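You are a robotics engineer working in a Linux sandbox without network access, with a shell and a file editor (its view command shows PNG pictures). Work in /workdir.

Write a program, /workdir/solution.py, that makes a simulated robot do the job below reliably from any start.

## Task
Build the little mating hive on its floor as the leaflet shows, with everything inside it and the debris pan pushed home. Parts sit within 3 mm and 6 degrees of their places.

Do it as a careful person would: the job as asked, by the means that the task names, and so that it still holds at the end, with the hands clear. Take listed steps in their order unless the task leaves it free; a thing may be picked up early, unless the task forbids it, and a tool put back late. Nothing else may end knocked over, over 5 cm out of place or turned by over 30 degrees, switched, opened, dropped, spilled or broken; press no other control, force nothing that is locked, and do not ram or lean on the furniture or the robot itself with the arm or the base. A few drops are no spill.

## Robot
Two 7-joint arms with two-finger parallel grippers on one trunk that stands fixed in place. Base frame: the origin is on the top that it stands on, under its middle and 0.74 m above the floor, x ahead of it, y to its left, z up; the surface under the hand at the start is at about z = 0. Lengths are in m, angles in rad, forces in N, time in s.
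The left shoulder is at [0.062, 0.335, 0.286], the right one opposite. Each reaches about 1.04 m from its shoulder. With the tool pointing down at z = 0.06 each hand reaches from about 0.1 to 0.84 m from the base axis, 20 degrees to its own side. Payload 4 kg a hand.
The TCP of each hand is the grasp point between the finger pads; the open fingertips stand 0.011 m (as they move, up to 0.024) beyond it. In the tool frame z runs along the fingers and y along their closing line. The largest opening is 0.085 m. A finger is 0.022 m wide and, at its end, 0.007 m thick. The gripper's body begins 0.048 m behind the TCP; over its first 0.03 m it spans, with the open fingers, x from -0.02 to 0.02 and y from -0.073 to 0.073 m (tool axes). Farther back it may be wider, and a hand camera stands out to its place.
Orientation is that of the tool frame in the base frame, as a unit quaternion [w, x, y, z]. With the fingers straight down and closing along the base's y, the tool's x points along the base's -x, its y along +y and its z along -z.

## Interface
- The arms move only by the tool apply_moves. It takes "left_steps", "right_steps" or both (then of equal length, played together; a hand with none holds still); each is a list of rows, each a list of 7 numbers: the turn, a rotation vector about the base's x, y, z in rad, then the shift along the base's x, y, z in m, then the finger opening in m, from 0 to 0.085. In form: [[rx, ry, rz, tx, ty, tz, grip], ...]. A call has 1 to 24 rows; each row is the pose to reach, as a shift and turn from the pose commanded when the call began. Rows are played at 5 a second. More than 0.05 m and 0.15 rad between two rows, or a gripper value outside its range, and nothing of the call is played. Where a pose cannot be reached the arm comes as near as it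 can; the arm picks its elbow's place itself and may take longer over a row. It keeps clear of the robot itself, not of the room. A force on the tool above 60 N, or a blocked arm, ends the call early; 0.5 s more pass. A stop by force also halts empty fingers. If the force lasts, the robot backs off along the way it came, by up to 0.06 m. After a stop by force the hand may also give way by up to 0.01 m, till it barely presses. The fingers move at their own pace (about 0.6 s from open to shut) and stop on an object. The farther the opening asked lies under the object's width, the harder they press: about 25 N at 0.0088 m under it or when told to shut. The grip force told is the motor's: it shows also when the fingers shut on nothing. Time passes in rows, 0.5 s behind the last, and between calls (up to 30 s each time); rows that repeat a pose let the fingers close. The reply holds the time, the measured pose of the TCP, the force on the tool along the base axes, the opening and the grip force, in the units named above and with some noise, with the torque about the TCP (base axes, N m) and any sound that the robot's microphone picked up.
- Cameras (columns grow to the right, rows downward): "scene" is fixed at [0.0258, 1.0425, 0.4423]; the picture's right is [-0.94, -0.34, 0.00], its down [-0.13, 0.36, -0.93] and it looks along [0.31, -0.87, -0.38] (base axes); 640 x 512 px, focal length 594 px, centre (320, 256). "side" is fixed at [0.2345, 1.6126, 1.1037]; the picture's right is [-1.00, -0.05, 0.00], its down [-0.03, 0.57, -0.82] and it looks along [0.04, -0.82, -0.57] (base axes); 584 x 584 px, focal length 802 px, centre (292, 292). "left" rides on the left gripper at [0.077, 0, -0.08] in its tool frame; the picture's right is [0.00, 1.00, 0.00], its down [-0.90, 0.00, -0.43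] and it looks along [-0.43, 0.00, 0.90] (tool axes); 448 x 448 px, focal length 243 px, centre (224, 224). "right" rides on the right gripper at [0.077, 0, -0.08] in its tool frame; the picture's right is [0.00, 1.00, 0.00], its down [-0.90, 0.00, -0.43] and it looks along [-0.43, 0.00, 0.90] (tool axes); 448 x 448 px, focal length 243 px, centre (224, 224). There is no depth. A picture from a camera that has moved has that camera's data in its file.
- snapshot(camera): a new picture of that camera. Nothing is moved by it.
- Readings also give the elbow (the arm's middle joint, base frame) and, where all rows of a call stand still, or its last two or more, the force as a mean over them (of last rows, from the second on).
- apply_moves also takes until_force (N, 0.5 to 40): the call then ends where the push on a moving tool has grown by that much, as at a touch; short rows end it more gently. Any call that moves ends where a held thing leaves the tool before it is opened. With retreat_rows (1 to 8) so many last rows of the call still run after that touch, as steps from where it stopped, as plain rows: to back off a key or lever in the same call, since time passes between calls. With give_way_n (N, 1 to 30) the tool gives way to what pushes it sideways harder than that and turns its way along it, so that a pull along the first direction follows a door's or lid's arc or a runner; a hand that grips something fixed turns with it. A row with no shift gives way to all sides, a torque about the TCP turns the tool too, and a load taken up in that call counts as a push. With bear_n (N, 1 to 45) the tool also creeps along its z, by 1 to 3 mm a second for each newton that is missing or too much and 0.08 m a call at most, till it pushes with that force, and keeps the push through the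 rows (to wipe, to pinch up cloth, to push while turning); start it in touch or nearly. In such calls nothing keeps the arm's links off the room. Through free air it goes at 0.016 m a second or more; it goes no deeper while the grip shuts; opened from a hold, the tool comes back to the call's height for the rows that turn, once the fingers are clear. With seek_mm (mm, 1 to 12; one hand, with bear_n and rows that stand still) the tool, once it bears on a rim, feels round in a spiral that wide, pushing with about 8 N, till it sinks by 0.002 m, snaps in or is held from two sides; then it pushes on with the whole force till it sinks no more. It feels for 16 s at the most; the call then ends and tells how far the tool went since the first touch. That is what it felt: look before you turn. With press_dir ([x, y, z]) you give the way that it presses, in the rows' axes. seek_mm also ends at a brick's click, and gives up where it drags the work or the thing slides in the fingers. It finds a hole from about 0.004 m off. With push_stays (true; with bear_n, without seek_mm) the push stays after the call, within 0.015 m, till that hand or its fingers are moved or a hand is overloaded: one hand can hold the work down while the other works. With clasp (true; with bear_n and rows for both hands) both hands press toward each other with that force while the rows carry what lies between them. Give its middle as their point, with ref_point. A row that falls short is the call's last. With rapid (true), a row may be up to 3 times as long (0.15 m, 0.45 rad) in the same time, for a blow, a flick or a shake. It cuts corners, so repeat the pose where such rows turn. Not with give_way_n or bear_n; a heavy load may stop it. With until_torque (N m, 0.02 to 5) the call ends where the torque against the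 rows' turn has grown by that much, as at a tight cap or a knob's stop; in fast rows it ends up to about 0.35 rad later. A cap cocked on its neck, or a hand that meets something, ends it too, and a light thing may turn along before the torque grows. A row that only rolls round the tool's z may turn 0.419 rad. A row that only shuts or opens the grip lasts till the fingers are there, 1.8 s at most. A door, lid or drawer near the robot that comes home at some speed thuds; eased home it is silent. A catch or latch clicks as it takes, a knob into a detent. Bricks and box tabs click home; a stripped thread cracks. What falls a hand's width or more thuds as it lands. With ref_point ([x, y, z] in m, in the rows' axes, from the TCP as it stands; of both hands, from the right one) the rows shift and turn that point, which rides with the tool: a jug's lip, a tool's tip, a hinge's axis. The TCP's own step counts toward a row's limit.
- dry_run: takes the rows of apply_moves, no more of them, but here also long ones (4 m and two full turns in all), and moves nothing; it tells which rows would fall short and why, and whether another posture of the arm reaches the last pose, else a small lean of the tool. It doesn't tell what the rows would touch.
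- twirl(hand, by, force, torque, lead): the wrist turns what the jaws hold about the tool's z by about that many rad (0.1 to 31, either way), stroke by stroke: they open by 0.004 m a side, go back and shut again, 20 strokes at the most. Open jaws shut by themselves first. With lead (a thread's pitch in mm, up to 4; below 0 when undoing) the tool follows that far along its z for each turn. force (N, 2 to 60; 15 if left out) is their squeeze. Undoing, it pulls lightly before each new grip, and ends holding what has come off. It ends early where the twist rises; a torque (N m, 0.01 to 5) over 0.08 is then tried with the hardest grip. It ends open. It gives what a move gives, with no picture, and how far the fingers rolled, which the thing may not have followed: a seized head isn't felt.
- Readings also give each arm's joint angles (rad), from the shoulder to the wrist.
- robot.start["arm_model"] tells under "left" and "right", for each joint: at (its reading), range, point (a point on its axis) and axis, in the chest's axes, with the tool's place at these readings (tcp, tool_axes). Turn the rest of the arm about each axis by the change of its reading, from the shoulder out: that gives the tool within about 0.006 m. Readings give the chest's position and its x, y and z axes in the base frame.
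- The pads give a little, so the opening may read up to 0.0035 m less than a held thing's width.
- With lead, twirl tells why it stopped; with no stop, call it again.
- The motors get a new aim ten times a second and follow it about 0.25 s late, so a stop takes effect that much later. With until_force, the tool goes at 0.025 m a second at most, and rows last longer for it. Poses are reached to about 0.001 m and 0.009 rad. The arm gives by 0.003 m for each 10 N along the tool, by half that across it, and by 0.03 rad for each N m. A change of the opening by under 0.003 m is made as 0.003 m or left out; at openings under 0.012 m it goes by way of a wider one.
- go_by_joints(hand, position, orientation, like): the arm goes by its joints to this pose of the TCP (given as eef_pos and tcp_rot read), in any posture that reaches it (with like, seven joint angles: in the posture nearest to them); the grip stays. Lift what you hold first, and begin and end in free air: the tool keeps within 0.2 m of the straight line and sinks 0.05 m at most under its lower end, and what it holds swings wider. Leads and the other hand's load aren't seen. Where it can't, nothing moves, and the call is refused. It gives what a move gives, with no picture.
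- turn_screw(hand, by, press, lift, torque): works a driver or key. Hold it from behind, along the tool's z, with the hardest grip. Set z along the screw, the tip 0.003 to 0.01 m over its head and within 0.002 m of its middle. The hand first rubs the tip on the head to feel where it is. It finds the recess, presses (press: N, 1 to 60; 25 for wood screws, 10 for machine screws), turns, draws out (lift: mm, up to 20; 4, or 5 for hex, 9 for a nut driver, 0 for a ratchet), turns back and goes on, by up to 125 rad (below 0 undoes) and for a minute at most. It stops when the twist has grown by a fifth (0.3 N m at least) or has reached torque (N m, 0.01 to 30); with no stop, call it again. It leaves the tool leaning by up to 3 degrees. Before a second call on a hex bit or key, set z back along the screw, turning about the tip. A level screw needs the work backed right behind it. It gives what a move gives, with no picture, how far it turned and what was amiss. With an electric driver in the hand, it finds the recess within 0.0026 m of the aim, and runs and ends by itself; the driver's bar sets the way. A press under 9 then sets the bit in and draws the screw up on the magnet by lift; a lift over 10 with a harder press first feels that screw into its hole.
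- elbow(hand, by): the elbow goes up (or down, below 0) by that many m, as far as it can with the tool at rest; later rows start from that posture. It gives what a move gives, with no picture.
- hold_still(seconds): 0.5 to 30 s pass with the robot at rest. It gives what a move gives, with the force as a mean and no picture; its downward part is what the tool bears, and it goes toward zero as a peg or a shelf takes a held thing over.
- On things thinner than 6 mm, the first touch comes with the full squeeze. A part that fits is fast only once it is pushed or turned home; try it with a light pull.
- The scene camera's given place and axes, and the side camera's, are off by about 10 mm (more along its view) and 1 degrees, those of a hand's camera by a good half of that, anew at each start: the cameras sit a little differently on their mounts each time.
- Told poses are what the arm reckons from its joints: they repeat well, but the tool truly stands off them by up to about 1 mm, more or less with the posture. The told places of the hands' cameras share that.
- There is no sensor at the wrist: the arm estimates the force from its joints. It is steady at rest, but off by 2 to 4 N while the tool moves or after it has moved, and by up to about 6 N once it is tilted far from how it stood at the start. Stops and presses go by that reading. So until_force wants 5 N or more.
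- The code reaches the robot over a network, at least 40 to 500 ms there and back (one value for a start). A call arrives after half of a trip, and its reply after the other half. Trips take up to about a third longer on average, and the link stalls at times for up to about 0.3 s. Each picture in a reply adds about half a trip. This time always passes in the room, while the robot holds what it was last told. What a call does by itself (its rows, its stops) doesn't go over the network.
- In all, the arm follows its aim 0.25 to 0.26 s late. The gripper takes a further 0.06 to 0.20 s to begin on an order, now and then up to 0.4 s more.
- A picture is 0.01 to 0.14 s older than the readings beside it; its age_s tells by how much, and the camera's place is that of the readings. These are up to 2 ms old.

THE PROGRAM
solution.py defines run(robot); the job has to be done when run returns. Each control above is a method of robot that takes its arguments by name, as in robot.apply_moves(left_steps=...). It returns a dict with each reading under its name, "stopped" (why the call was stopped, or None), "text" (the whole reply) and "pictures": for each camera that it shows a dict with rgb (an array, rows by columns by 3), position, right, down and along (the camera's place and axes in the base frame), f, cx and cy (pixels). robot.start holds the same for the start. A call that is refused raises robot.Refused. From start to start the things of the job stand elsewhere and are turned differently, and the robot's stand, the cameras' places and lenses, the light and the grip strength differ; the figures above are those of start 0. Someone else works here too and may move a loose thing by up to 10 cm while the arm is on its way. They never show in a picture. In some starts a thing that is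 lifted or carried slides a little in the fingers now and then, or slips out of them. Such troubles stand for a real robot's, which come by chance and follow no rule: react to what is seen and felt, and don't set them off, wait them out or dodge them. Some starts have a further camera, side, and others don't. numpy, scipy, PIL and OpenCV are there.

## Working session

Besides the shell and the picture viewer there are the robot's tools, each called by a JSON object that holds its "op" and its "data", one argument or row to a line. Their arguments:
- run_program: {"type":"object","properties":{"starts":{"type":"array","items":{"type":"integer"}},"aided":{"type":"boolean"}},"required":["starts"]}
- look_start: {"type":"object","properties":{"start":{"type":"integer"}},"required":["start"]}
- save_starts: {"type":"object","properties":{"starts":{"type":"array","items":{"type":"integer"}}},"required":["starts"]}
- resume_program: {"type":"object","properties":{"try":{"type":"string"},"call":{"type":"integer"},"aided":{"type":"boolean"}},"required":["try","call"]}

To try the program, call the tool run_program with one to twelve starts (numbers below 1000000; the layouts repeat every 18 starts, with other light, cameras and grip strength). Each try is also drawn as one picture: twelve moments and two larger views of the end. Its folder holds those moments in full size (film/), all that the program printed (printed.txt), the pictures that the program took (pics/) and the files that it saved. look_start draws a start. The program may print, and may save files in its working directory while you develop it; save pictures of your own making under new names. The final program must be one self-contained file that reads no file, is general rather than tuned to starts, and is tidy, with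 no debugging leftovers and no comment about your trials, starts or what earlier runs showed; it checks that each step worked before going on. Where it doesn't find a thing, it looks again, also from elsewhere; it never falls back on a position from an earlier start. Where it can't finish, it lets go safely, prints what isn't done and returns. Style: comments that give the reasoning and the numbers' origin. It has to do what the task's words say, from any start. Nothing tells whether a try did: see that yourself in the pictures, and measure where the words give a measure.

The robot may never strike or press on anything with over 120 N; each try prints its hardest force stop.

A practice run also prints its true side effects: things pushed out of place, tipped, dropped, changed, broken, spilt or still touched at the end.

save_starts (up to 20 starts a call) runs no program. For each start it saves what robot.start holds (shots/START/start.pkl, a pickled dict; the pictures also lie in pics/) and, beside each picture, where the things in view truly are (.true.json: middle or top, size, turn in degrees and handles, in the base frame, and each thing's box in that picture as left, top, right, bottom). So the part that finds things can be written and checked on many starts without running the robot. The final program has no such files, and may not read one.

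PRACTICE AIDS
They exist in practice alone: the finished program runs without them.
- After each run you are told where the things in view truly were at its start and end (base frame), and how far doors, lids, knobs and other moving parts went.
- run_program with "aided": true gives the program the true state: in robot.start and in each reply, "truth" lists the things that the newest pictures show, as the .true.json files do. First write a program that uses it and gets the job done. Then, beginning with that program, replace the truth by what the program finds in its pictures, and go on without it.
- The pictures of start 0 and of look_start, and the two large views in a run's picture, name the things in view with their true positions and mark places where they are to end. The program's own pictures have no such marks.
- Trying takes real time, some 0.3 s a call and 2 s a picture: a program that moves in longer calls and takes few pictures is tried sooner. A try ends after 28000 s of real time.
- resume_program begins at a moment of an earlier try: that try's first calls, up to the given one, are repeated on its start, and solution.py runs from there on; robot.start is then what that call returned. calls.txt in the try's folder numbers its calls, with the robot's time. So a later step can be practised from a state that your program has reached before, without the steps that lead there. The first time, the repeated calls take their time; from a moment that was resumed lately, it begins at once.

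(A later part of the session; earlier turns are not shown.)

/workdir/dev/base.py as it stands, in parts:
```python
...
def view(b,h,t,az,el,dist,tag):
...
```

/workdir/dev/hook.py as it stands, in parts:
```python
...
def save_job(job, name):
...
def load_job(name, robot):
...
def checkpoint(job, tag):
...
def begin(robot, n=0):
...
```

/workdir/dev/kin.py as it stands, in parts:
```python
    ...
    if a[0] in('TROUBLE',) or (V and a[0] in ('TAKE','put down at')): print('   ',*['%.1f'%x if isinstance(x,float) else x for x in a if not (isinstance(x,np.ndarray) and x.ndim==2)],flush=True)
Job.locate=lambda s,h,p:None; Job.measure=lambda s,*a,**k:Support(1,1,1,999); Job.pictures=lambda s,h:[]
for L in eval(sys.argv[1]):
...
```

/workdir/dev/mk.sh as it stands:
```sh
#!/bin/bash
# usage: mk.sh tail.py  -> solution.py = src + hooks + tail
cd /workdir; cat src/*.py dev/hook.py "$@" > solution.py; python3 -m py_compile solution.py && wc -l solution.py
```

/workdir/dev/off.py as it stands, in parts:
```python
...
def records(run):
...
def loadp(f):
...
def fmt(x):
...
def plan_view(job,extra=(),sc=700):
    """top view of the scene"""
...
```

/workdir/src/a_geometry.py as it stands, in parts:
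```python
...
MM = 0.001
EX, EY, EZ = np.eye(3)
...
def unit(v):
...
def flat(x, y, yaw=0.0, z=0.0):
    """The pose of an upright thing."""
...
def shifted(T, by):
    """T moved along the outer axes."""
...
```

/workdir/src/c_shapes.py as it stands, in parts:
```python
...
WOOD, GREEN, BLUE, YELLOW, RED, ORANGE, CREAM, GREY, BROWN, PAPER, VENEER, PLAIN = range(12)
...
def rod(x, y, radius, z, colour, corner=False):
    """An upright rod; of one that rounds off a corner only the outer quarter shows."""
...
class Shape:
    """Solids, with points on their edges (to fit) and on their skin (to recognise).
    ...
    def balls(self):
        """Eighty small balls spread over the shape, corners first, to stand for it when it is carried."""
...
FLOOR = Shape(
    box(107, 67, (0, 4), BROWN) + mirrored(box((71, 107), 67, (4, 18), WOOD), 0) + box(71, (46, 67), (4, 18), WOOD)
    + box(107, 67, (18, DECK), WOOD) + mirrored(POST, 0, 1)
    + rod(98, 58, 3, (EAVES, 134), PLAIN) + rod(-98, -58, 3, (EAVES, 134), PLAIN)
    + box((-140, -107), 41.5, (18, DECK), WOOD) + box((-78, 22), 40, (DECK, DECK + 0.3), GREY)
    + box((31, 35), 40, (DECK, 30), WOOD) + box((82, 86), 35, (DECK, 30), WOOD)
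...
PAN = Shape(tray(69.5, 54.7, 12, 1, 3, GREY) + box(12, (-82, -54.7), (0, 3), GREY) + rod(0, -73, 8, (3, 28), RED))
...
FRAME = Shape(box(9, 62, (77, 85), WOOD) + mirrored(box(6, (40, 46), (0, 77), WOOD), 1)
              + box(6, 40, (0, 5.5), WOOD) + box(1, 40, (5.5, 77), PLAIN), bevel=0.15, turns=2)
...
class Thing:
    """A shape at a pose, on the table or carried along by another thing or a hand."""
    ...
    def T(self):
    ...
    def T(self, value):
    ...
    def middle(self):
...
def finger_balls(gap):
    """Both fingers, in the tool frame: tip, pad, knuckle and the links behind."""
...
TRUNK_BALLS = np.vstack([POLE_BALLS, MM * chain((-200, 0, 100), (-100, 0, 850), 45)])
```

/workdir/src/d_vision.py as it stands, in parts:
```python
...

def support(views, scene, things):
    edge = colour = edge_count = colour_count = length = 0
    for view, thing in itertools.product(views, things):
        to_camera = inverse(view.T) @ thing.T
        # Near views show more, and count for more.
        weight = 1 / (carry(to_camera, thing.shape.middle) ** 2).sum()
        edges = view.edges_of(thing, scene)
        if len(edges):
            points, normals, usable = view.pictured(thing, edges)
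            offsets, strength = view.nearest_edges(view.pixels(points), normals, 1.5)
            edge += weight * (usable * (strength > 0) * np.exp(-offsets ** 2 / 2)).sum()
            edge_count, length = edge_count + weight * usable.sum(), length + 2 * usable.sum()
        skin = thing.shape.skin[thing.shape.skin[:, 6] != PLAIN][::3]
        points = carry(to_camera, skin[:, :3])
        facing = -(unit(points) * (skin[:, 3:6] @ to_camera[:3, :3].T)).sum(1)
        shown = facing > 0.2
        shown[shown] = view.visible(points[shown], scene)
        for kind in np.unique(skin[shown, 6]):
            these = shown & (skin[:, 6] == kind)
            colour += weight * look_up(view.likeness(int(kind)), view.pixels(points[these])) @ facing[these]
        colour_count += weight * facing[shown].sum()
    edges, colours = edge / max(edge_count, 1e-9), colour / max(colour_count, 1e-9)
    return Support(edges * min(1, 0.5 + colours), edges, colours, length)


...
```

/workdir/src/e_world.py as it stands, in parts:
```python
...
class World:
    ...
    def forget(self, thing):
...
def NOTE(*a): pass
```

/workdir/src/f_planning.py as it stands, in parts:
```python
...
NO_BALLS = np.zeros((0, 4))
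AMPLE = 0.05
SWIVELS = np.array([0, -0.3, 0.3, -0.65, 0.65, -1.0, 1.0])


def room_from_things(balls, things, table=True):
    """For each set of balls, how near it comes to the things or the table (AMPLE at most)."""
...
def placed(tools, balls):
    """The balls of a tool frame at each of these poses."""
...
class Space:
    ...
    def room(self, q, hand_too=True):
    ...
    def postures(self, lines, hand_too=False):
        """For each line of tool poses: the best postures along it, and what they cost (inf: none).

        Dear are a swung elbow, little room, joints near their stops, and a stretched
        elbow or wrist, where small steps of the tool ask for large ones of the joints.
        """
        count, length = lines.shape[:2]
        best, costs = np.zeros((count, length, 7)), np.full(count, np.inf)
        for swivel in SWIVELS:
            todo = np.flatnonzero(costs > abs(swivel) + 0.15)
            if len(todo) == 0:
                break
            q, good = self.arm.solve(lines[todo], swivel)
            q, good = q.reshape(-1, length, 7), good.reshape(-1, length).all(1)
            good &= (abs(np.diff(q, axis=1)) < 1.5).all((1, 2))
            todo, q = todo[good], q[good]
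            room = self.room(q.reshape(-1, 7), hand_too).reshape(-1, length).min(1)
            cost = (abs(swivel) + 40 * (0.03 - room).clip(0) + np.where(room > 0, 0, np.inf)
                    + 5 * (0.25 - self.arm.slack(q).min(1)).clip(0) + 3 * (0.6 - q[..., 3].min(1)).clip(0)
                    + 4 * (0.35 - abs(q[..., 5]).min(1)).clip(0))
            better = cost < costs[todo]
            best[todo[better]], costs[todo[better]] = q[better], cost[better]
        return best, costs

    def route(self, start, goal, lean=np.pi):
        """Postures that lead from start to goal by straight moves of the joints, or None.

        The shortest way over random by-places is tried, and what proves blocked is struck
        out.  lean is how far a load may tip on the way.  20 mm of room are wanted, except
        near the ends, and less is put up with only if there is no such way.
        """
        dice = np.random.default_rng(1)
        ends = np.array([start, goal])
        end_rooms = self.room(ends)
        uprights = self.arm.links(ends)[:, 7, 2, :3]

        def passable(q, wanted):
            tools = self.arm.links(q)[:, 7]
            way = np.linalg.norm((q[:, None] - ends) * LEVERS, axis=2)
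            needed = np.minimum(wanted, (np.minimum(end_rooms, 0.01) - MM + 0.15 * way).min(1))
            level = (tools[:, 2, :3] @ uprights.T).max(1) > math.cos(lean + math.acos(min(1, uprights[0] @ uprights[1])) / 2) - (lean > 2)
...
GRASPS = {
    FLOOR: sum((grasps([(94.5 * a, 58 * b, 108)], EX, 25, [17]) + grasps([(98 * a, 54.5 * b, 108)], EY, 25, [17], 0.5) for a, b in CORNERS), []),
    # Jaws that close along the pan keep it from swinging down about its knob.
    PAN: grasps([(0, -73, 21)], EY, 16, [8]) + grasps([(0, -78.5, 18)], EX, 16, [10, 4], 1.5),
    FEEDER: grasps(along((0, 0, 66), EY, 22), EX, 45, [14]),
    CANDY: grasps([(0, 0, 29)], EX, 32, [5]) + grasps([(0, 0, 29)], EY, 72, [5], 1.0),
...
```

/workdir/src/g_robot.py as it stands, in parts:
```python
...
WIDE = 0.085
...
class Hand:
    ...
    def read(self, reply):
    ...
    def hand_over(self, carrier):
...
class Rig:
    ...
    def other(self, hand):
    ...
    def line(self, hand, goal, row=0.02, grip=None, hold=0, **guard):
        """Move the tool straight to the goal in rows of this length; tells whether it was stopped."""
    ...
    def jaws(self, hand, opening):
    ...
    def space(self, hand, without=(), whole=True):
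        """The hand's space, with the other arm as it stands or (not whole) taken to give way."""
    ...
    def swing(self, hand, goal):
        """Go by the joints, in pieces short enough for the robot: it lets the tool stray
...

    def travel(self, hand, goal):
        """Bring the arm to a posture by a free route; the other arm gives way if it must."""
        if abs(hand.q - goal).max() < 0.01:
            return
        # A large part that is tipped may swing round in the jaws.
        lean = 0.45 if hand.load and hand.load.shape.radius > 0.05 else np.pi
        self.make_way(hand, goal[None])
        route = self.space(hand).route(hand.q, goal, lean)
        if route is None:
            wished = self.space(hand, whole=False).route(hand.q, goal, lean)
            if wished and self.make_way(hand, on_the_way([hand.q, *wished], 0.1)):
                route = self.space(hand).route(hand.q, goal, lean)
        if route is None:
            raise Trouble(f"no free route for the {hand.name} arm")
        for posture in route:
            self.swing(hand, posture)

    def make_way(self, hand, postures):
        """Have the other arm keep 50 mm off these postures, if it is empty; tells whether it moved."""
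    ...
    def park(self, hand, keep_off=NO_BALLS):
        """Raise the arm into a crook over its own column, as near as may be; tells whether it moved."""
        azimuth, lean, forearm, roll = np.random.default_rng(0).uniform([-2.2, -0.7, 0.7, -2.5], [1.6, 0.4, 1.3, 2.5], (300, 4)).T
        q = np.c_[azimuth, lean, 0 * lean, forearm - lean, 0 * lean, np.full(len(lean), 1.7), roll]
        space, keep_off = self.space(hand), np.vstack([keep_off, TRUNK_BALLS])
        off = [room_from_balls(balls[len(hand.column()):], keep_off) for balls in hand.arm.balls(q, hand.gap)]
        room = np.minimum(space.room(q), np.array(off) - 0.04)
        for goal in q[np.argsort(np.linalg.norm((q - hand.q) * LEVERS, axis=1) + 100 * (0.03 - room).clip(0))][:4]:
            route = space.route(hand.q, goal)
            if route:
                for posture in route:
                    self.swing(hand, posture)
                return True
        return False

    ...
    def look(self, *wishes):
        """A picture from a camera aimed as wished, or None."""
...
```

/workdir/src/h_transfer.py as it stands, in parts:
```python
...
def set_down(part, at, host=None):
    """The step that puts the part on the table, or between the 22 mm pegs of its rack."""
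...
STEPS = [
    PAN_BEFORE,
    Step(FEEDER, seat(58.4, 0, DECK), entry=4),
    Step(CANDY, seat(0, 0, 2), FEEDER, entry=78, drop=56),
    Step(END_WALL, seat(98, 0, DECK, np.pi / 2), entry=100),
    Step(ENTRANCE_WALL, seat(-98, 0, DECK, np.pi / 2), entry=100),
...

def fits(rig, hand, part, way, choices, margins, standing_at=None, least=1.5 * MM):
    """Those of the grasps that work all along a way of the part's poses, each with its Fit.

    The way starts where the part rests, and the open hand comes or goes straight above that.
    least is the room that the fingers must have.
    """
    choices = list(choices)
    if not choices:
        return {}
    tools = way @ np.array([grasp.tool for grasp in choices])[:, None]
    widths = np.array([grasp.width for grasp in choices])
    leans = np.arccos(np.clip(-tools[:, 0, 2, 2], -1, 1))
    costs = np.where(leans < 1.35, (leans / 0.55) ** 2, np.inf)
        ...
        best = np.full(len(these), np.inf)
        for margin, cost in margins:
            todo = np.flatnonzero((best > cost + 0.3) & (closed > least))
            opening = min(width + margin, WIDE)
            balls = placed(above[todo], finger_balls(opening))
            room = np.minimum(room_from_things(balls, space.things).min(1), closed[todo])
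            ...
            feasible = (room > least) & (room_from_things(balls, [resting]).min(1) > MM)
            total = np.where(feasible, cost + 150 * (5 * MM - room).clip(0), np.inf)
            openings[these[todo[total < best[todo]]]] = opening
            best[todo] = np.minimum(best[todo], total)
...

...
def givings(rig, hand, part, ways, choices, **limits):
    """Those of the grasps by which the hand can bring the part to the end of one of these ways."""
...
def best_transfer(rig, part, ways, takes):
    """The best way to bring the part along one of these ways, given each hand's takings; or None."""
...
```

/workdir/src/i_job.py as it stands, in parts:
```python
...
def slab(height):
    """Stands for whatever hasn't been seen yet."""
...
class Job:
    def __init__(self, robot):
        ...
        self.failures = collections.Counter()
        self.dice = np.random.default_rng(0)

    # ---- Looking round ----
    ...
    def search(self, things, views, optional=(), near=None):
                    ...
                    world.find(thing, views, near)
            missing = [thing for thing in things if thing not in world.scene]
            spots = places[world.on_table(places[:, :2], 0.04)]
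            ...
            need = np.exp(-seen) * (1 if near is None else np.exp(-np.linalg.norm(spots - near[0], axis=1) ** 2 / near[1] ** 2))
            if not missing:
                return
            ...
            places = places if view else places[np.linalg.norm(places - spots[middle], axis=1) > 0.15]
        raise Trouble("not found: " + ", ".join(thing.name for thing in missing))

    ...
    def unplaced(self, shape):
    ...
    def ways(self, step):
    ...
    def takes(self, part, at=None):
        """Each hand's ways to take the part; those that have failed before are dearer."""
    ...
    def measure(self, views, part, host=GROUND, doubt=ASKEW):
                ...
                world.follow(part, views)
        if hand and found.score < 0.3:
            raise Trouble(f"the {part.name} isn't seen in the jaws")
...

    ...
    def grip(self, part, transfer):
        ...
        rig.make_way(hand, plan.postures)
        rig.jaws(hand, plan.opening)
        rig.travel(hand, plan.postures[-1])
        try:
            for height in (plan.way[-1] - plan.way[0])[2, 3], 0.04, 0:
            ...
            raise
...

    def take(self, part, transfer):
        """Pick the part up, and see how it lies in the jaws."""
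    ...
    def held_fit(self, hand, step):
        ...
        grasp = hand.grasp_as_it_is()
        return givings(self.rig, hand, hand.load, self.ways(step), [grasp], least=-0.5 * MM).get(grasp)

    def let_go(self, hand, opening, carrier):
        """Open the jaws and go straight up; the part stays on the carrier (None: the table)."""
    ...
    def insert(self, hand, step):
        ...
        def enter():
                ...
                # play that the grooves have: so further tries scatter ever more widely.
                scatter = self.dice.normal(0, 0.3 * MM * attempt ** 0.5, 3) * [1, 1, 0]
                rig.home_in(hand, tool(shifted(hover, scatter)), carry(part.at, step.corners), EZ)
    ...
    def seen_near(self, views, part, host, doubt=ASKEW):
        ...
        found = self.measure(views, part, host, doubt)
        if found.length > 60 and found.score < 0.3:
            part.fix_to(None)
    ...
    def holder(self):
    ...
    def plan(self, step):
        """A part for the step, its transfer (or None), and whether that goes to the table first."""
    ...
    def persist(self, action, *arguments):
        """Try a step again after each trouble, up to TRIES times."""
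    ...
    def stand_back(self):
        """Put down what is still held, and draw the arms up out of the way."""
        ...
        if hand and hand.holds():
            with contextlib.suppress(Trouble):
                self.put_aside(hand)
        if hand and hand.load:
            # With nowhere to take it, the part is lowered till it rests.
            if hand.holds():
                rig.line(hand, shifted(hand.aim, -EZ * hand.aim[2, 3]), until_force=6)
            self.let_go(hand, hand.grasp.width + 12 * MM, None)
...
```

```bash
cd /workdir; python3 dev/mo.py 020_start13 517,524 60 4; cat > /tmp/a.py <<'E'
exec(open('/workdir/dev/off.py').read())
job=loadp('/workdir/runs/020_start0/fail.pkl'); rig=job.rig; W=job.world; step=STEPS[9]; part=W.frames[0]
way=job.ways(step)[0]
for g in GRASPS[FRAME][:1]:
    tools=way@g.tool
    for t in W.scene:
        r=room_from_things(placed(tools,finger_balls(g.width)),[t],False).min(); r2=room_from_things(placed(tools,finger_balls(g.width+.0035)),[t],False).min()
        if r<.02: print(t.name,r,r2)
E
python3 /tmp/a.py
```

```text
measure entrance block <-111.1 -0.2 26.3 r -0.30 -0.35 -179.97> in hand [-0.0383 0.0243 -0.107] base [-0.0044 0.0582 -0.013] [0.574 0.574 0.683 106] [0.642 0.642 0.803 3.95e+03] [0.59 0.31]
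slips ['[-0.0671 0.318 0.51 0.563 -0.111 -0.212]', '[-1.65 -1.3 -0.433 0.269 0.468 -0.321]']
measure entrance block <-111.1 -0.6 26.3 r 0.23 0.06 179.76> in hand [-0.0885 -0.399 0.317] base [0.165 -0.115 0.0454] [0.288 0.288 0.792 290] [0.67 0.67 0.798 6.44e+03] [0.33 0.21]
slips ['[0.73 0.0444 0.666 0.553 -0.208 0.0739]', '[-1.24 -1.14 -0.789 0.182 0.439 -0.332]']
excluder -0.0011050603976764826 -0.0028555271119863022
```

View /tmp/s.png

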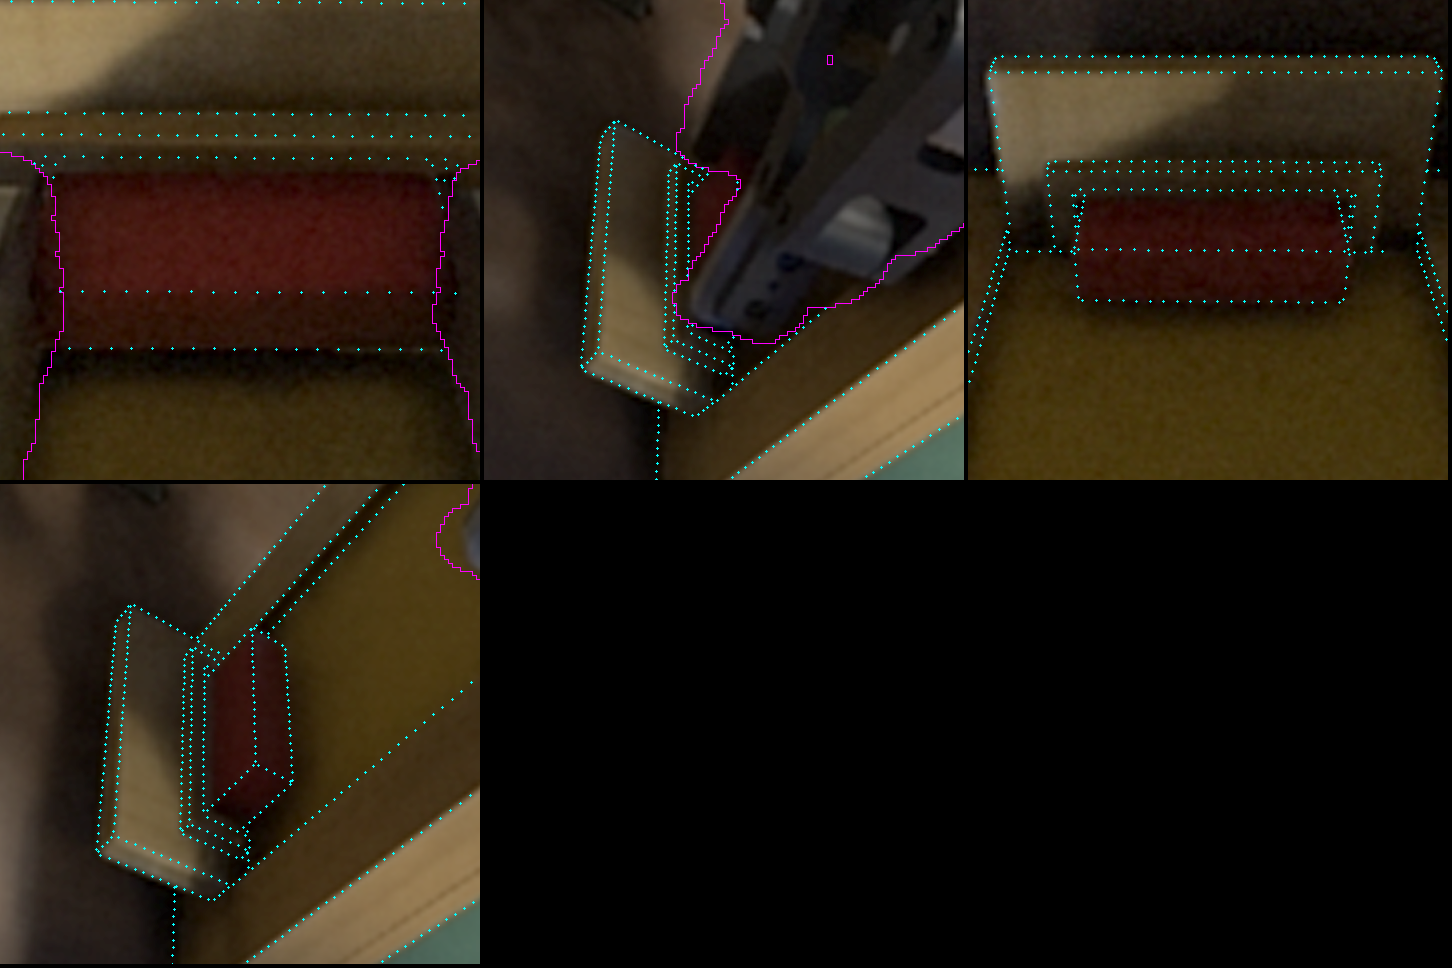

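```bash
cd /workdir; cat > dev/ed.py <<'E'
def sub(f,a,b):
    f='/workdir/src/'+[x for x in __import__('os').listdir('/workdir/src') if x[0]==f][0]
    s=open(f).read(); assert s.count(a)==1,(f,s.count(a),a); open(f,'w').write(s.replace(a,b))
E
python3 - <<'E'
exec(open('/workdir/dev/ed.py').read())
sub('h','standing_at=None, least=1.5 * MM):','standing_at=None, least=0.0):')
sub('h','least is the room that the fingers must have.','least is the room that the fingers must have; under 5 mm costs a little, under 1.5 mm much.')
sub('h','cost + 150 * (5 * MM - room).clip(0), np.inf)','cost + 150 * (5 * MM - room).clip(0) + 2000 * (1.5 * MM - room).clip(0), np.inf)')
sub('i','least=-0.5 * MM','least=-2 * MM')
sub('d','''def support(views, scene, things):''','''def missing(found, shape):
    """Whether pictures with a thing's place in sight speak against it.  In deep shade edges
    fade, but paint still tells itself from the wood all round."""
    painted = WOOD not in shape.colours
    return found.length > 60 and found.score < 0.3 and not (painted and found.colours > 0.65)


def support(views, scene, things):''')
sub('i','if hand and found.score < 0.3:','if hand and missing(found, part.shape):')
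sub('i','if found.length > 60 and found.score < 0.3:','if missing(found, part.shape):')
s=open('src/i_job.py').read()
s=s.replace("missing = [thing for thing in things if thing not in world.scene]","lost = [thing for thing in things if thing not in world.scene]").replace("if not missing:","if not lost:").replace("for thing in missing))","for thing in lost))")
open('src/i_job.py','w').write(s)
E
(python3 dev/kin.py "[6,3,7]" > /tmp/k1.txt 2>&1 &  python3 dev/kin.py "[11,4,16]" > /tmp/k2.txt 2>&1; wait); cat /tmp/k1.txt /tmp/k2.txt
```

```text
== 6
   done calls 367 sim 724 cpu 65
== 3
    TROUBLE no free route for the right arm
    TROUBLE no free route for the right arm
    TROUBLE no free route for the right arm
    TROUBLE no free route for the right arm
    TROUBLE no free route for the right arm
    TROUBLE no free route for the right arm
    TROUBLE no free route for the right arm
    TROUBLE no free route for the right arm
    TROUBLE no free route for the right arm
   GAVE UP no free route for the right arm
Traceback (most recent call last):
  File "/workdir/dev/kin.py", line 17, in <module>
    job.survey=lambda:None; job.build(); job.stand_back()
                            ~~~~~~~~~^^
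  File "/workdir/src/i_job.py", line 679, in build
    self.persist(self.place, step)
    ~~~~~~~~~~~~^^^^^^^^^^^^^^^^^^
  File "/workdir/src/i_job.py", line 673, in persist
    raise last
  File "/workdir/src/i_job.py", line 669, in persist
    return action(*arguments)
  File "/workdir/src/i_job.py", line 637, in place
    hand, part = self.deliver(step)
                 ~~~~~~~~~~~~^^^^^^
  File "/workdir/src/i_job.py", line 616, in deliver
    hand = self.holder() or self.fetch(step)
                            ~~~~~~~~~~^^^^^^
  File "/workdir/src/i_job.py", line 598, in fetch
    self.take(part, transfer)
    ~~~~~~~~~^^^^^^^^^^^^^^^^
  File "/workdir/src/i_job.py", line 306, in take
    self.grip(part, transfer)
    ~~~~~~~~~^^^^^^^^^^^^^^^^
  File "/workdir/src/i_job.py", line 284, in grip
    rig.travel(hand, plan.postures[-1])
    ~~~~~~~~~~^^^^^^^^^^^^^^^^^^^^^^^^^
  File "/workdir/src/g_robot.py", line 160, in travel
    raise Trouble(f"no free route for the {hand.name} arm")
Trouble: no free route for the right arm

During handling of the above exception, another exception occurred:

Traceback (most recent call last):
  File "/workdir/dev/kin.py", line 19, in <module>
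    except Trouble as e: print('   GAVE UP',e,flush=True); savep(job,f'/tmp/kin{L}.pkl')
                                                           ~~~~~^^^^^^^^^^^^^^^^^^^^^^^^
  File "<string>", line 162, in savep
_pickle.PicklingError: Can't pickle <function <lambda> at 0x7ff7a7d1aac0>: attribute lookup <lambda> on __main__ failed
== 11
    TROUBLE the queen cell has to be taken afresh
    TROUBLE the entrance block has to be taken afresh
    TROUBLE the crown board has to be taken afresh
   done calls 409 sim 804 cpu 195
== 4
    TROUBLE the entrance block has to be taken afresh
   done calls 363 sim 705 cpu 94
== 16
   done calls 357 sim 659 cpu 53
```

```bash
cd /workdir; sed -i 's/job.survey=lambda:None; //; s/^Job.locate=/Job.survey=lambda s:None; Job.locate=/' dev/kin.py; python3 dev/kin.py "[3]" v | tail -12; cat > /tmp/a.py <<'E'
exec(open('/workdir/dev/off.py').read())
job=loadp('/tmp/kin3.pkl'); rig=job.rig; W=job.world; step=STEPS[len(job.built)]
part,tr,st=job.plan(step); print(part.name,fmt(part.T),tr.hand.name,tr.cost,tr.take.postures.round(2),tr.take.way[:,2,3])
for h in rig.hands: print(h.name,h.q)
h=tr.hand; sp=rig.space(h); print(sp.room(tr.take.postures), rig.space(h,whole=False).room(tr.take.postures), h.gap)
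cv2.imwrite('/tmp/s.png',plan_view(job,h.arm.balls(tr.take.postures[-1],h.gap)[0]))
E
python3 /tmp/a.py
```

```text
    TROUBLE no free route for the right arm
    TAKE frame right lean 0.0 [  0.       0.     102.8595] [-1. -0. -0.] open 42.0 cost 2.3
    TROUBLE no free route for the right arm
    TAKE frame right lean 0.0 [  0.     -25.     102.8595] [1. 0. 0.] open 42.0 cost 2.5
    TROUBLE no free route for the right arm
    TAKE frame right lean 0.0 [  0.       0.     102.8595] [1. 0. 0.] open 42.0 cost 2.6
    TROUBLE no free route for the right arm
    TAKE frame right lean 0.0 [  0.     -25.     102.8595] [-1. -0. -0.] open 42.0 cost 3.0
    TROUBLE no free route for the right arm
    TAKE frame right lean 0.0 [  0.      25.     102.8595] [-1. -0. -0.] open 42.0 cost 3.1
    TROUBLE no free route for the right arm
   GAVE UP no free route for the right arm
frame <698.5 -164.4 8.0 r 0.00 0.00 -6.00> right 2.7934084714321186 [[ 0.25  1.02  0.    0.84 -0.    1.29 -1.93]
 [ 0.25  0.97  0.    0.71 -0.    1.46 -1.93]
 [ 0.25  0.98  0.    0.44 -0.    1.73 -1.93]] [0.008 0.078 0.158]
left [ 1.3897  0.5641  0.0388  2.2795 -1.3804 -0.7188  0.3933]
right [ 0.0228  0.5998  0.0014  2.3487 -1.5281  0.7208 -2.1425]
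[0.0057 0.042  0.042 ] [0.0057 0.042  0.042 ] 0.042
```

```bash
cd /workdir; cat >> /tmp/a.py <<'E'
print(sp.room(h.q[None]), fmt(h.T))
q=np.linspace(h.q,tr.take.postures[-1],20); print(sp.room(q).round(3))
o=rig.other(h); print(fmt(o.T), rig.space(o).room(o.q[None]))
E
python3 /tmp/a.py | tail -4
```

```text
[0.0057 0.042  0.042 ] [0.0057 0.042  0.042 ] 0.042
[-0.0036] <389.9 -117.9 94.7 r -35.68 -161.76 -63.44>
[-0.004 -0.006 -0.014 -0.005 -0.008 -0.006 -0.004  0.009  0.011  0.013  0.013  0.017  0.029  0.042  0.042  0.042  0.042  0.042  0.042  0.042]
<347.3 -40.8 133.8 r 157.74 -20.77 70.23> [0.0084]
```

View /tmp/s.png

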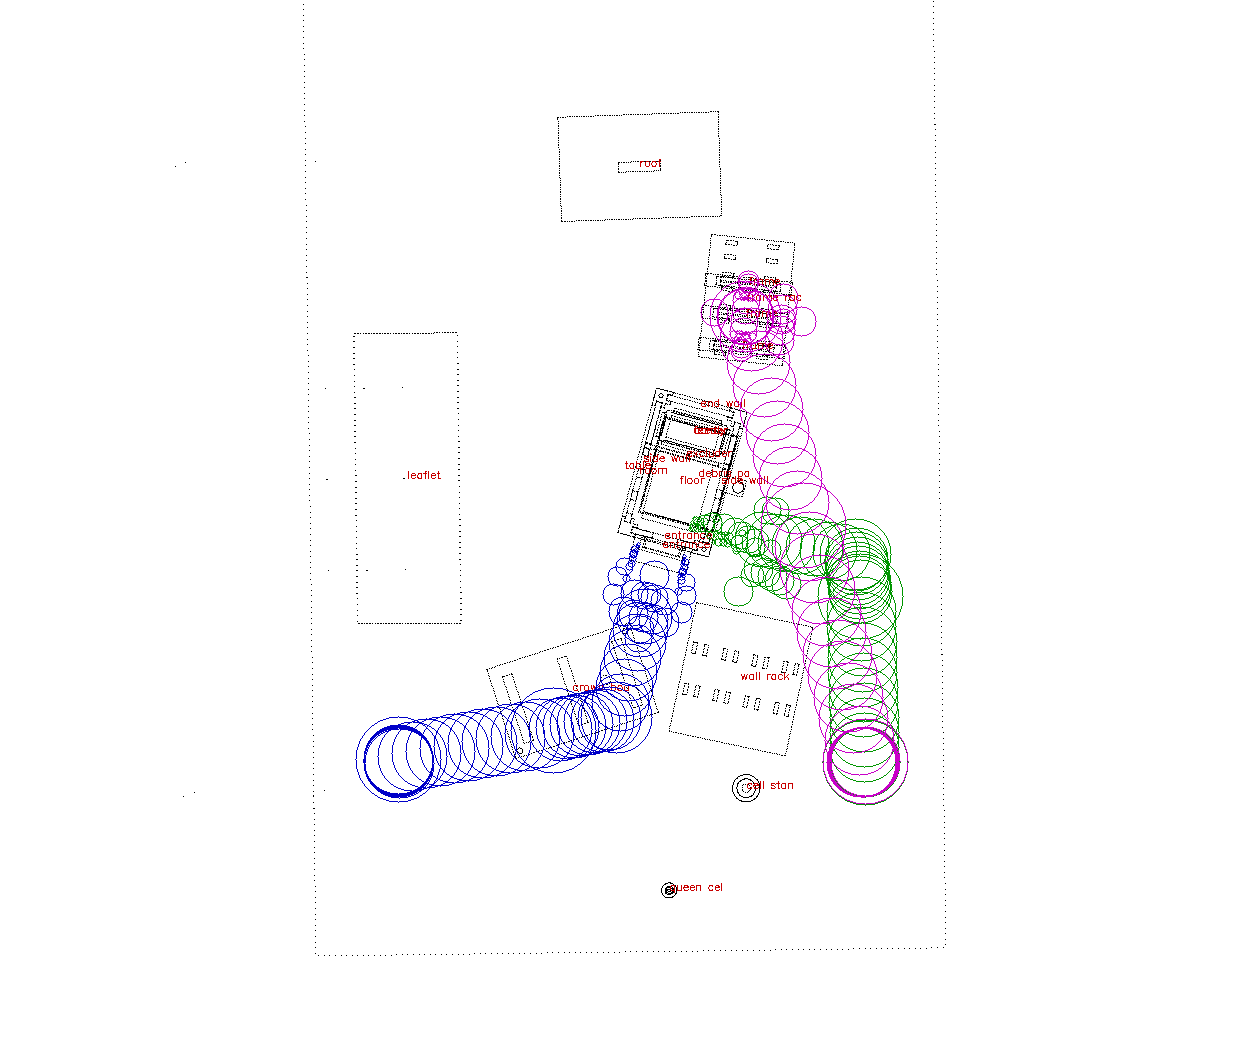

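```bash
cd /workdir; python3 - <<'E'
exec(open('/workdir/dev/ed.py').read())
sub('i','''        rig.jaws(hand, plan.opening)
        rig.travel(hand, plan.postures[-1])
        try:''','''        rig.travel(hand, plan.postures[-1], plan.opening)
        try:''')
sub('g','''    def travel(self, hand, goal):
        """Bring the arm to a posture by a free route; the other arm gives way if it must."""
        if abs(hand.q - goal).max() < 0.01:
            return
''','''    def travel(self, hand, goal, opening=None):
        """Bring the arm to a posture by a free route; the other arm gives way if it must.

        The jaws are set to the opening before that if they have room, else afterwards.
        """
        if opening is not None:
            space = self.space(hand)
            space.gap = opening
            if space.room(hand.q[None]) < 0.01:
                self.travel(hand, goal)
            self.jaws(hand, opening)
        if abs(hand.q - goal).max() < 0.01:
            return
''')
sub('f','np.where(room > 0, 0, np.inf)','np.where(room > 0.012 * hand_too, 0, np.inf)')
sub('f','''        dice = np.random.default_rng(1)
''','')
s=open('src/f_planning.py').read().replace('dice.','DICE.').replace('AMPLE = 0.05\n','AMPLE = 0.05\nDICE = np.random.default_rng(0)\n'); open('src/f_planning.py','w').write(s)
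s=open('src/i_job.py').read().replace('        self.dice = np.random.default_rng(0)\n','').replace('self.dice.','DICE.'); open('src/i_job.py','w').write(s)
sub('g','np.random.default_rng(0).uniform([-2.2','DICE.uniform([-2.2')
sub('g','''            if route:
                for posture in route:
                    self.swing(hand, posture)
                return True
''','''            with contextlib.suppress(Trouble):
                for posture in route or []:
                    self.swing(hand, posture)
                if route:
                    return True
''')
E
(python3 dev/kin.py "[3,7,0,1,2]" > /tmp/k1.txt 2>&1 &  python3 dev/kin.py "[8,9,10,12,14,15]" > /tmp/k2.txt 2>&1; wait); cat /tmp/k1.txt /tmp/k2.txt
```

```text
== 3
    TROUBLE no free route for the right arm
    TROUBLE no free route for the right arm
    TROUBLE no free route for the right arm
    TROUBLE no free route for the right arm
    TROUBLE no free route for the right arm
   done calls 378 sim 695 cpu 167
== 7
    TROUBLE the entrance block has to be taken afresh
   done calls 369 sim 690 cpu 117
== 0
   done calls 367 sim 733 cpu 61
== 1
   done calls 333 sim 678 cpu 79
== 2
   done calls 357 sim 754 cpu 70
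== 8
   done calls 350 sim 691 cpu 53
== 9
    TROUBLE the entrance block has to be taken afresh
   done calls 355 sim 706 cpu 188
== 10
   done calls 336 sim 677 cpu 98
== 12
   done calls 368 sim 717 cpu 65
== 14
    TROUBLE the feeder has to be taken afresh
   done calls 358 sim 689 cpu 71
== 15
    TROUBLE no hand can bring the entrance wall to its place
    TROUBLE no hand can bring the entrance wall to its place
    TROUBLE no hand can bring the entrance wall to its place
    TROUBLE no hand can bring the entrance wall to its place
    TROUBLE no hand can bring the entrance wall to its place
    TROUBLE no hand can bring the entrance wall to its place
    TROUBLE no hand can bring the entrance wall to its place
    TROUBLE no hand can bring the entrance wall to its place
   GAVE UP no hand can bring the entrance wall to its place
```

```bash
cd /workdir; cat > /tmp/a.py <<'E'
exec(open('/workdir/dev/off.py').read())
job=loadp('/tmp/kin15.pkl'); rig=job.rig; W=job.world; step=STEPS[len(job.built)]
part=job.unplaced(step.shape)[0]; tk=job.takes(part); print(fmt(part.T),{h.name:len(v) for h,v in tk.items()})
for h in rig.hands: print(h.name,len(givings(rig,h,part,job.ways(step),GRASPS[part.shape])))
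cv2.imwrite('/tmp/s.png',plan_view(job,TRUNK_BALLS,500))
E
python3 /tmp/a.py; python3 dev/kin.py "[3]" v | grep -B1 -A1 TROUBLE
```

```text
<161.0 323.0 8.0 r -0.00 -0.00 -94.00> {'left': 19, 'right': 6}
left 92
right 92
    TAKE entrance block right lean 48.0 [21.156  0.    29.296] [-0. -1. -0.] open 74.0 cost 8.7
    TROUBLE no free route for the right arm
    TAKE entrance block left lean 48.0 [21.156  0.    29.296] [0. 1. 0.] open 74.0 cost 8.9
--
    TAKE queen cell right lean 48.0 [-13.3248  -7.6931  51.8538] [-0.5    0.866  0.   ] open 45.6 cost 8.7
    TROUBLE no free route for the right arm
    TAKE queen cell right lean 48.0 [-13.3248  -7.6931  51.8538] [-0.5    0.866  0.   ] open 45.6 cost 9.3
    TROUBLE no free route for the right arm
    TROUBLE no free route for the right arm
    TROUBLE no free route for the right arm
    TAKE roof right lean 48.0 [  0.     -12.0575  58.8566] [1. 0. 0.] open 84.0 cost 6.0
```

```bash
cd /workdir; for r in 019_start1 020_start1 020_start9 019_start4 019_start17 018_start1; do echo == $r; grep -h "TAKE\|TROUBLE\|lifted\|tool before\|left the\|slid\|wide" runs/$r/notes.txt | grep -v "no hand can\|not found" | sed 's/lean.*//; s/the commanded pose.*//' | cut -c1-110 | awk '{ $1=$1; printf "%s; ", $0 } END {print ""}'; done
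```

```text
== 019_start1
[43] TAKE debris pan left; [57] lifted 2.31 0.223; [73] TAKE debris pan right; [125] TROUBLE the debris pan sits 3.1 mm and 2 degrees off its place; [140] TAKE feeder right; [154] lifted 0.492 0.277; [176] TAKE candy left; [192] lifted 1.56 1.44; [198] wide 0.61 0.59 (np.float64(0.000819563065071493), 0.009141423525212565); [225] TAKE end wall right; [242] lifted 1.55 3.94; [250] wide 0.377 0.399 (np.float64(0.0004446844437037519), 0.00555265800084153); [256] wide 0.387 0.446 (np.float64(0.001337579608197818), 0.006071071381138656); [265] wide 0.404 0.471 (np.float64(0.0004184026360934878), 0.005305287195638171); [273] wide 0.375 0.364 (np.float64(0.0020757434752739575), 0.004931527546694288); [285] wide 0.398 0.479 (np.float64(0.0008516546479643526), 0.006072975453088939); [294] TAKE entrance wall right; [312] lifted 0.244 0.0742; [347] TAKE side wall left; [358] stopped apply_moves stopped in row 5 (left hand): the held thing left the tool;; [358] TROUBLE the side wall didn't come up; [362] TAKE side wall left; [376] lifted 0.864 0.251; [412] TAKE side wall left; [426] lifted 7.56 0.943; [432] TROUBLE the side wall met something on its way; [468] TAKE excluder left; [484] lifted 1.53 1.77; [519] TAKE entrance block left; [533] lifted 2.54 0.844; [580] TAKE frame left; [594] lifted 0.824 0.45; [665] TROUBLE the frame has to be taken afresh; [665] TAKE frame left; [679] lifted 0.493 0.64; [716] TROUBLE the frame has to be taken afresh; [716] TAKE frame left; [730] lifted 1.03 0.501; [761] TROUBLE the frame has to be taken afresh; [761] TAKE frame left; [775] lifted 0.815 0.693; [812] TROUBLE the frame has to be taken afresh; [812] TAKE frame left; [826] lifted 0.48 0.292; [861] TROUBLE the frame has to be taken afresh; [861] TAKE frame left; [875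] lifted 1.23 0.777; [906] TROUBLE the frame has to be taken afresh; 
== 020_start1
[44] TAKE debris pan left; [58] lifted 1.01 0.843; [72] TAKE debris pan right; [123] TAKE feeder right; [137] lifted 1.37 0.718; [139] stopped go_by_joints stopped (right hand): the held thing left the tool;; [139] TROUBLE the right arm was stopped on its way (stopped (right hand): the held thing left the tool;; 
== 020_start9
[42] TAKE debris pan right; [57] lifted 1.49 0.653; [73] TAKE debris pan right; [124] TAKE feeder right; [138] wide 0.742 0.344 (np.float64(0.018729501128796663), 0.009304455546260934); [138] lifted 19.7 0.64; [147] TROUBLE the feeder slid in the jaws; [147] TAKE feeder right; [161] lifted 0.188 0.291; [194] TAKE candy right; [208] lifted 0.542 0.769; [227] TAKE end wall right; [242] stopped apply_moves stopped in row 5 (right hand): the held thing left the tool;; [242] TROUBLE the end wall didn't come up; [253] TAKE end wall right; [271] lifted 0.328 0.186; [304] TAKE entrance wall right; [320] lifted 0.633 0.168; [354] TAKE side wall right; [369] lifted 0.458 0.289; [370] stopped go_by_joints stopped (right hand): the held thing left the tool;; [370] TROUBLE the right arm was stopped on its way (stopped (right hand): the held thing left the tool;; [460] TAKE side wall left; [465] TROUBLE the side wall isn't where it was; 
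== 019_start4
[42] TAKE debris pan right; [56] lifted 0.316 0.656; [74] TAKE debris pan left; [126] TAKE feeder left; [140] lifted 0.654 0.697; [173] TAKE candy right; [188] lifted 2.46 0.256; [197] wide 0.53 0.542 (np.float64(0.0027431890187591314), 0.032748486471023956); [203] wide 0.605 0.594 (np.float64(0.0035142383263532264), 0.0626618606322824); [220] TAKE end wall left; [235] wide 0.445 0.485 (np.float64(0.0038881414232703223), 0.0076794459834001886); [235] lifted 0.276 0.0813; [270] TAKE entrance wall left; [284] lifted 4.26 0.307; [318] TAKE side wall left; [332] lifted 0.339 0.141; [366] TAKE side wall left; [380] lifted 1.23 0.289; [415] TAKE excluder right; [431] lifted 1.18 0.922; [464] TAKE entrance block left; [482] lifted 5.34 1.55; [494] TROUBLE the entrance block has to be taken afresh; [494] TAKE entrance block right; [503] TROUBLE the entrance block has moved; [503] TAKE entrance block left; [510] TROUBLE the entrance block has moved; [510] TAKE entrance block right; [517] TROUBLE the entrance block has moved; [517] TAKE entrance block left; [524] TROUBLE the entrance block has moved; [524] TAKE entrance block right; [531] TROUBLE the entrance block has moved; 
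== 019_start17
[42] TAKE debris pan left; [56] lifted 1.37 0.134; [77] TAKE debris pan left; [129] TAKE feeder right; [138] TROUBLE the feeder has moved; [138] TAKE feeder right; [143] TROUBLE the feeder isn't where it was; [147] TAKE feeder right; [152] TROUBLE the feeder isn't where it was; [155] TAKE feeder right; [160] TROUBLE the feeder isn't where it was; [163] TAKE feeder right; [168] TROUBLE the feeder has moved; [168] TAKE feeder right; [174] TROUBLE the feeder has moved; 
== 018_start1
[43] TAKE debris pan left; [57] lifted 2.2 0.419; [232] TROUBLE the floor isn't where it was; [241] wide 0.525 0.472 (np.float64(0.006770946637636006), 0.09815873279814041); [251] wide 0.487 0.501 (np.float64(0.0183961317140698), 0.17819319175428888); [258] wide 0.473 0.501 (np.float64(0.004305274504636131), 0.04679198122323888); [266] TROUBLE the floor isn't where it was; [278] wide 0.441 0.359 (np.float64(0.026604677023688527), 0.3223712072184784); [278] TROUBLE the debris pan isn't seen in the jaws; [285] wide 0.393 0.336 (np.float64(0.017644714382664062), 0.2881244001710967); [285] TROUBLE the debris pan isn't seen in the jaws; 
```

```bash
cd /workdir; cat > /tmp/a.py <<'E'
exec(open('/workdir/dev/off.py').read())
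R=records('020_start9')
for n in (465,464,463,462,460):
    t=R[n][2].get('truth')
    if t: 
        print(type(t), t.keys() if isinstance(t,dict) else '')
        ts=t if isinstance(t,list) else sum([v if isinstance(v,list) else v.get('things',[]) for v in t.values()],[])
        for x in ts:
            if 'side' in x['name']: print(n,x)
        break
for run,n in (('020_start9',370),('020_start1',139)):
    R=records(run); h='right'
    for k in range(n-6,n+1):
        r=R[k][2]
        if h+'_eef_pos' in r: print(k,R[k][0],r['time_s'],r[h+'_eef_pos'],r[h+'_finger_gap'],r['text'][:150] if k==n else '', R[k][1].get('position',''))
E
python3 /tmp/a.py; cat dev/layouts.py | head -20; head -c 300 runs/020_start9/printed.txt
```

```text
<class 'list'> 
465 {'name': 'notched side wall', 'centre': [0.383, 0.432, 0.019], 'size': [0.177, 0.008, 0.1], 'yaw': 37.0, 'tilt': 90, 'foot_top_z': [0.0, 0.037]}
465 {'name': 'notched side wall', 'centre': [0.281, 0.289, 0.058], 'size': [0.177, 0.008, 0.1], 'yaw': -93.0, 'tilt': 0, 'foot_top_z': [0.008, 0.108]}
364 apply_moves 900.4 [0.2355, 0.2913, 0.1035] 0.0316  
365 apply_moves 902.3 [0.2356, 0.2912, 0.1036] 0.0081  
366 apply_moves 904.2 [0.2356, 0.2909, 0.139] 0.0081  
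367 apply_moves 906.4 [0.2351, 0.2906, 0.2529] 0.0081  
368 hold_still 907.8 [0.2355, 0.2906, 0.2533] 0.0081  
370 go_by_joints 911.1 [0.2335, 0.284, 0.2566] 0.0 time_s: 911.1
left_eef_pos: [0.3018, 0.4961, 0.5746]
left_tcp_rot: [0.129, 0.288, 0.935, 0.163]
left_ft_force: [1.4, -0.2, -0.3]
left_torque: [0.22, 0 [0.15260202591191407, 0.019544775454470743, 0.2541956017699558]
133 apply_moves 333.2 [0.4028, -0.1553, 0.0751] 0.0453  
134 apply_moves 334.8 [0.4028, -0.1549, 0.1101] 0.0453  
135 apply_moves 336.6 [0.4024, -0.155, 0.225] 0.0453  
136 hold_still 337.7 [0.4023, -0.1547, 0.2245] 0.0453  
138 go_by_joints 340.6 [0.4024, -0.1547, 0.2245] 0.0453  [0.3884197659864476, 0.1292315479667258, 0.6345891493650515]
139 go_by_joints 343.6 [0.4023, -0.1305, 0.2264] 0.0351 time_s: 343.6
left_eef_pos: [0.3886, 0.1297, 0.6351]
left_tcp_rot: [0.184, 0.941, 0.209, 0.19]
left_ft_force: [-2.2, 0.0, 2.7]
left_torque: [0.03, -0. [0.24577461197505016, 0.16475926158138388, 0.23488897153277177]
import json,numpy as np,cv2
def things(S):
    out=[]
    for c in ['scene','side','left','right']:
        try: t=json.load(open(f'/workdir/shots/{S}/pics/000_{c}.true.json'))['things']
        except: continue
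        for x in t:
            if not any(x['name']==y['name'] and np.linalg.norm(np.subtract(x['centre'],y['centre']))<0.01 for y in out): out.append(x)
    return out
if __name__=='__main__':
    import sys
    Ss=eval(sys.argv[1]); sc=330; W=int(1.45*sc); H=int(1.9*sc)
    ims=[]
    col={'hive floor':(220,180,80),'debris pan':(170,170,170),'notched side wall':(0,200,0),'entrance wall':(255,255,0),'end wall':(60,100,255),'wax frame':(255,220,160),'queen excluder':(255,255,255),'feeder':(255,120,0),'bee candy':(255,240,200),'crown board':(200,140,60),'queen cell':(255,0,255),'entrance block':(255,0,0),'hive roof':(0,160,160)}
    for S in Ss:
        im=np.zeros((H,W,3),np.uint8)+30
        P=lambda x,y:(int((x+0.3)*sc),int((0.95-y)*sc))
        for y in(.33,-.33):
            cv2.circle(im,P(.06,y),int(.046*sc),(255,255,255),1); cv2.circle(im,P(.06,y),int(.73*sc),(70,70,70),1); cv2.circle(im,P(.06,y),int(.22*sc),(70,70,70),1)
        cv2.circle(im,P(0,0),int(.045*sc),(255,255,255),1)
FAILED no hand can bring the side wall to its place
```

```bash
cd /workdir; cat > dev/tail.py <<'E'
def _which(robot):
    for L in range(18):
        st = pickle.load(open('/workdir/shots/%d/start.pkl' % L, 'rb'))
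        if np.allclose(st['left_eef_pos'] + st['right_eef_pos'], list(robot.start['left_eef_pos']) + list(robot.start['right_eef_pos']), atol=2e-3): return L
def _drops(job, r, seed):
    """drop parts on their way and take pictures of them"""
    rng = np.random.default_rng(seed); rig, world = job.rig, job.world
    for k in [1, 3, 4, 5, 7, 9, 8, 2, 13, 10, 6, 12, 14, 0]:
        step = STEPS[k]
        try:
            parts = [p for p in job.unplaced(step.shape) if p in world.scene]
            part = parts[0]
            if step.on is not FLOOR: step = set_down(part, flat(0.35, 0))
            tr = best_transfer(rig, part, job.ways(step), job.takes(part)); hand = tr.hand
            job.take(part, tr)
            rig.make_way(hand, tr.give.postures)
            route = rig.space(hand).route(hand.q, tr.give.postures[-1], 0.45)
            rig.swing(hand, hand.q + (route[0] - hand.q) * rng.uniform(0.03, 1) ** 2 * 0.8)
            NOTE('DROP', part.name, part.T)
            hand.hand_over(None); rig.jaws(hand, min(WIDE, hand.gap + rng.choice([0.004, 0.012]))); rig.jaws(hand, WIDE); world.forget(part)
            rig.line(hand, shifted(hand.aim, 0.03 * EZ))
            place = part.middle() * [1, 1, 0] + 0.03 * EZ; points = place + 0.06 * np.array([[1, 1, 0], [1, -1, 0], [-1, 1, 0], [-1, -1, 0]])
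            views = []
            world.scene.append(slab(140))
            for i in range(4):
                sights = unit(np.reshape([view.T[:3, 3] - place for view in views], (-1, 3)))
                v = rig.look(points + 0.12 * EZ, 0.2, None, lambda d: 3 * ((d @ sights.T).clip(0) ** 4).sum(1) + 2 * abs(d[:, 2] - 0.8))
                if v: views.append(v); NOTE('truth', [t for t in r.truth if t.get('tilt', 0) > 3 or math.dist(t['centre'], place) < 0.1])
            world.scene.pop()
            save_job((job, [v.n for v in views], part, None), 'd_%d.pkl' % r.n)
            # keep clear of whatever lies about
            for t in r.truth:
                if t.get('tilt', 0) > 3 and not any(x.name == 'junk' and math.dist(x.T[:2, 3], t['centre'][:2]) < 0.01 for x in world.scene):
                    world.scene.append(Thing('junk', Shape(rod(0, 0, 3, (0, t['foot_top_z'][1] * 1000), PLAIN), spacing=1.0), flat(*t['centre'][:2])))
        except Exception as e:
            NOTE('SKIP', k, traceback.format_exc()[-300:])
            world.scene = [t for t in world.scene if t.name != 'unseen']
            h = job.holder()
            if h: p = h.load; job.let_go(h, WIDE, None); world.forget(p)
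def run(robot):
    cfg = eval(open('/workdir/dev/cfg.txt').read())
    resumed = robot.start.get('time_s', 0) > 0
    L = None if resumed else _which(robot)
    r = begin(robot, cfg['call'] if resumed else 0)
    NOTE('cwd', os.getcwd(), 'layout', L)
    try:
        if resumed:
            job = load_job('/workdir/runs/%s/ck_%d.pkl' % (cfg['try'], cfg['call']), r)
            for h in job.rig.hands: h.read(robot.start)
        else:
            job = Job(r); job.persist(job.survey)
            for t in job.world.scene: NOTE('is', t.name, t.T)
            for h in job.rig.hands: NOTE(h.name, h.camera.error * 1000)
            checkpoint(job, 'survey')
        if L in cfg.get('drops', []):
            return _drops(job, r, L)
        for step in STEPS[len(job.built):cfg.get('upto', 15)]:
            job.persist(job.place_pan) if step.shape is PAN else job.persist(job.place, step)
            checkpoint(job, 'after ' + job.built[-1].name)
        print('DONE', len(job.built))
    except Exception as e:
        NOTE(traceback.format_exc()); print('FAILED', e)
        save_job(job, 'fail.pkl')
    try: job.stand_back()
    except Exception as e: NOTE(traceback.format_exc())
E
echo "{'upto':15,'drops':[5,13,2]}" > dev/cfg.txt; dev/mk.sh dev/tail.py; python3 - <<'E'
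import pickle,numpy as np
P=np.array([(lambda s:s['left_eef_pos']+s['right_eef_pos'])(pickle.load(open(f'/workdir/shots/{L}/start.pkl','rb'))) for L in range(18)])
print(np.sort(abs(P[:,None]-P).max(2),1)[:,1].round(3))
E
df -h /workdir | tail -1
```

```text
2599 solution.py
[0.069 0.083 0.044 0.049 0.118 0.092 0.269 0.064 0.103 0.044 0.071 0.083
 0.312 0.092 0.132 0.075 0.049 0.064]
/dev/vda        252G  3.2G   78G   4% /
```

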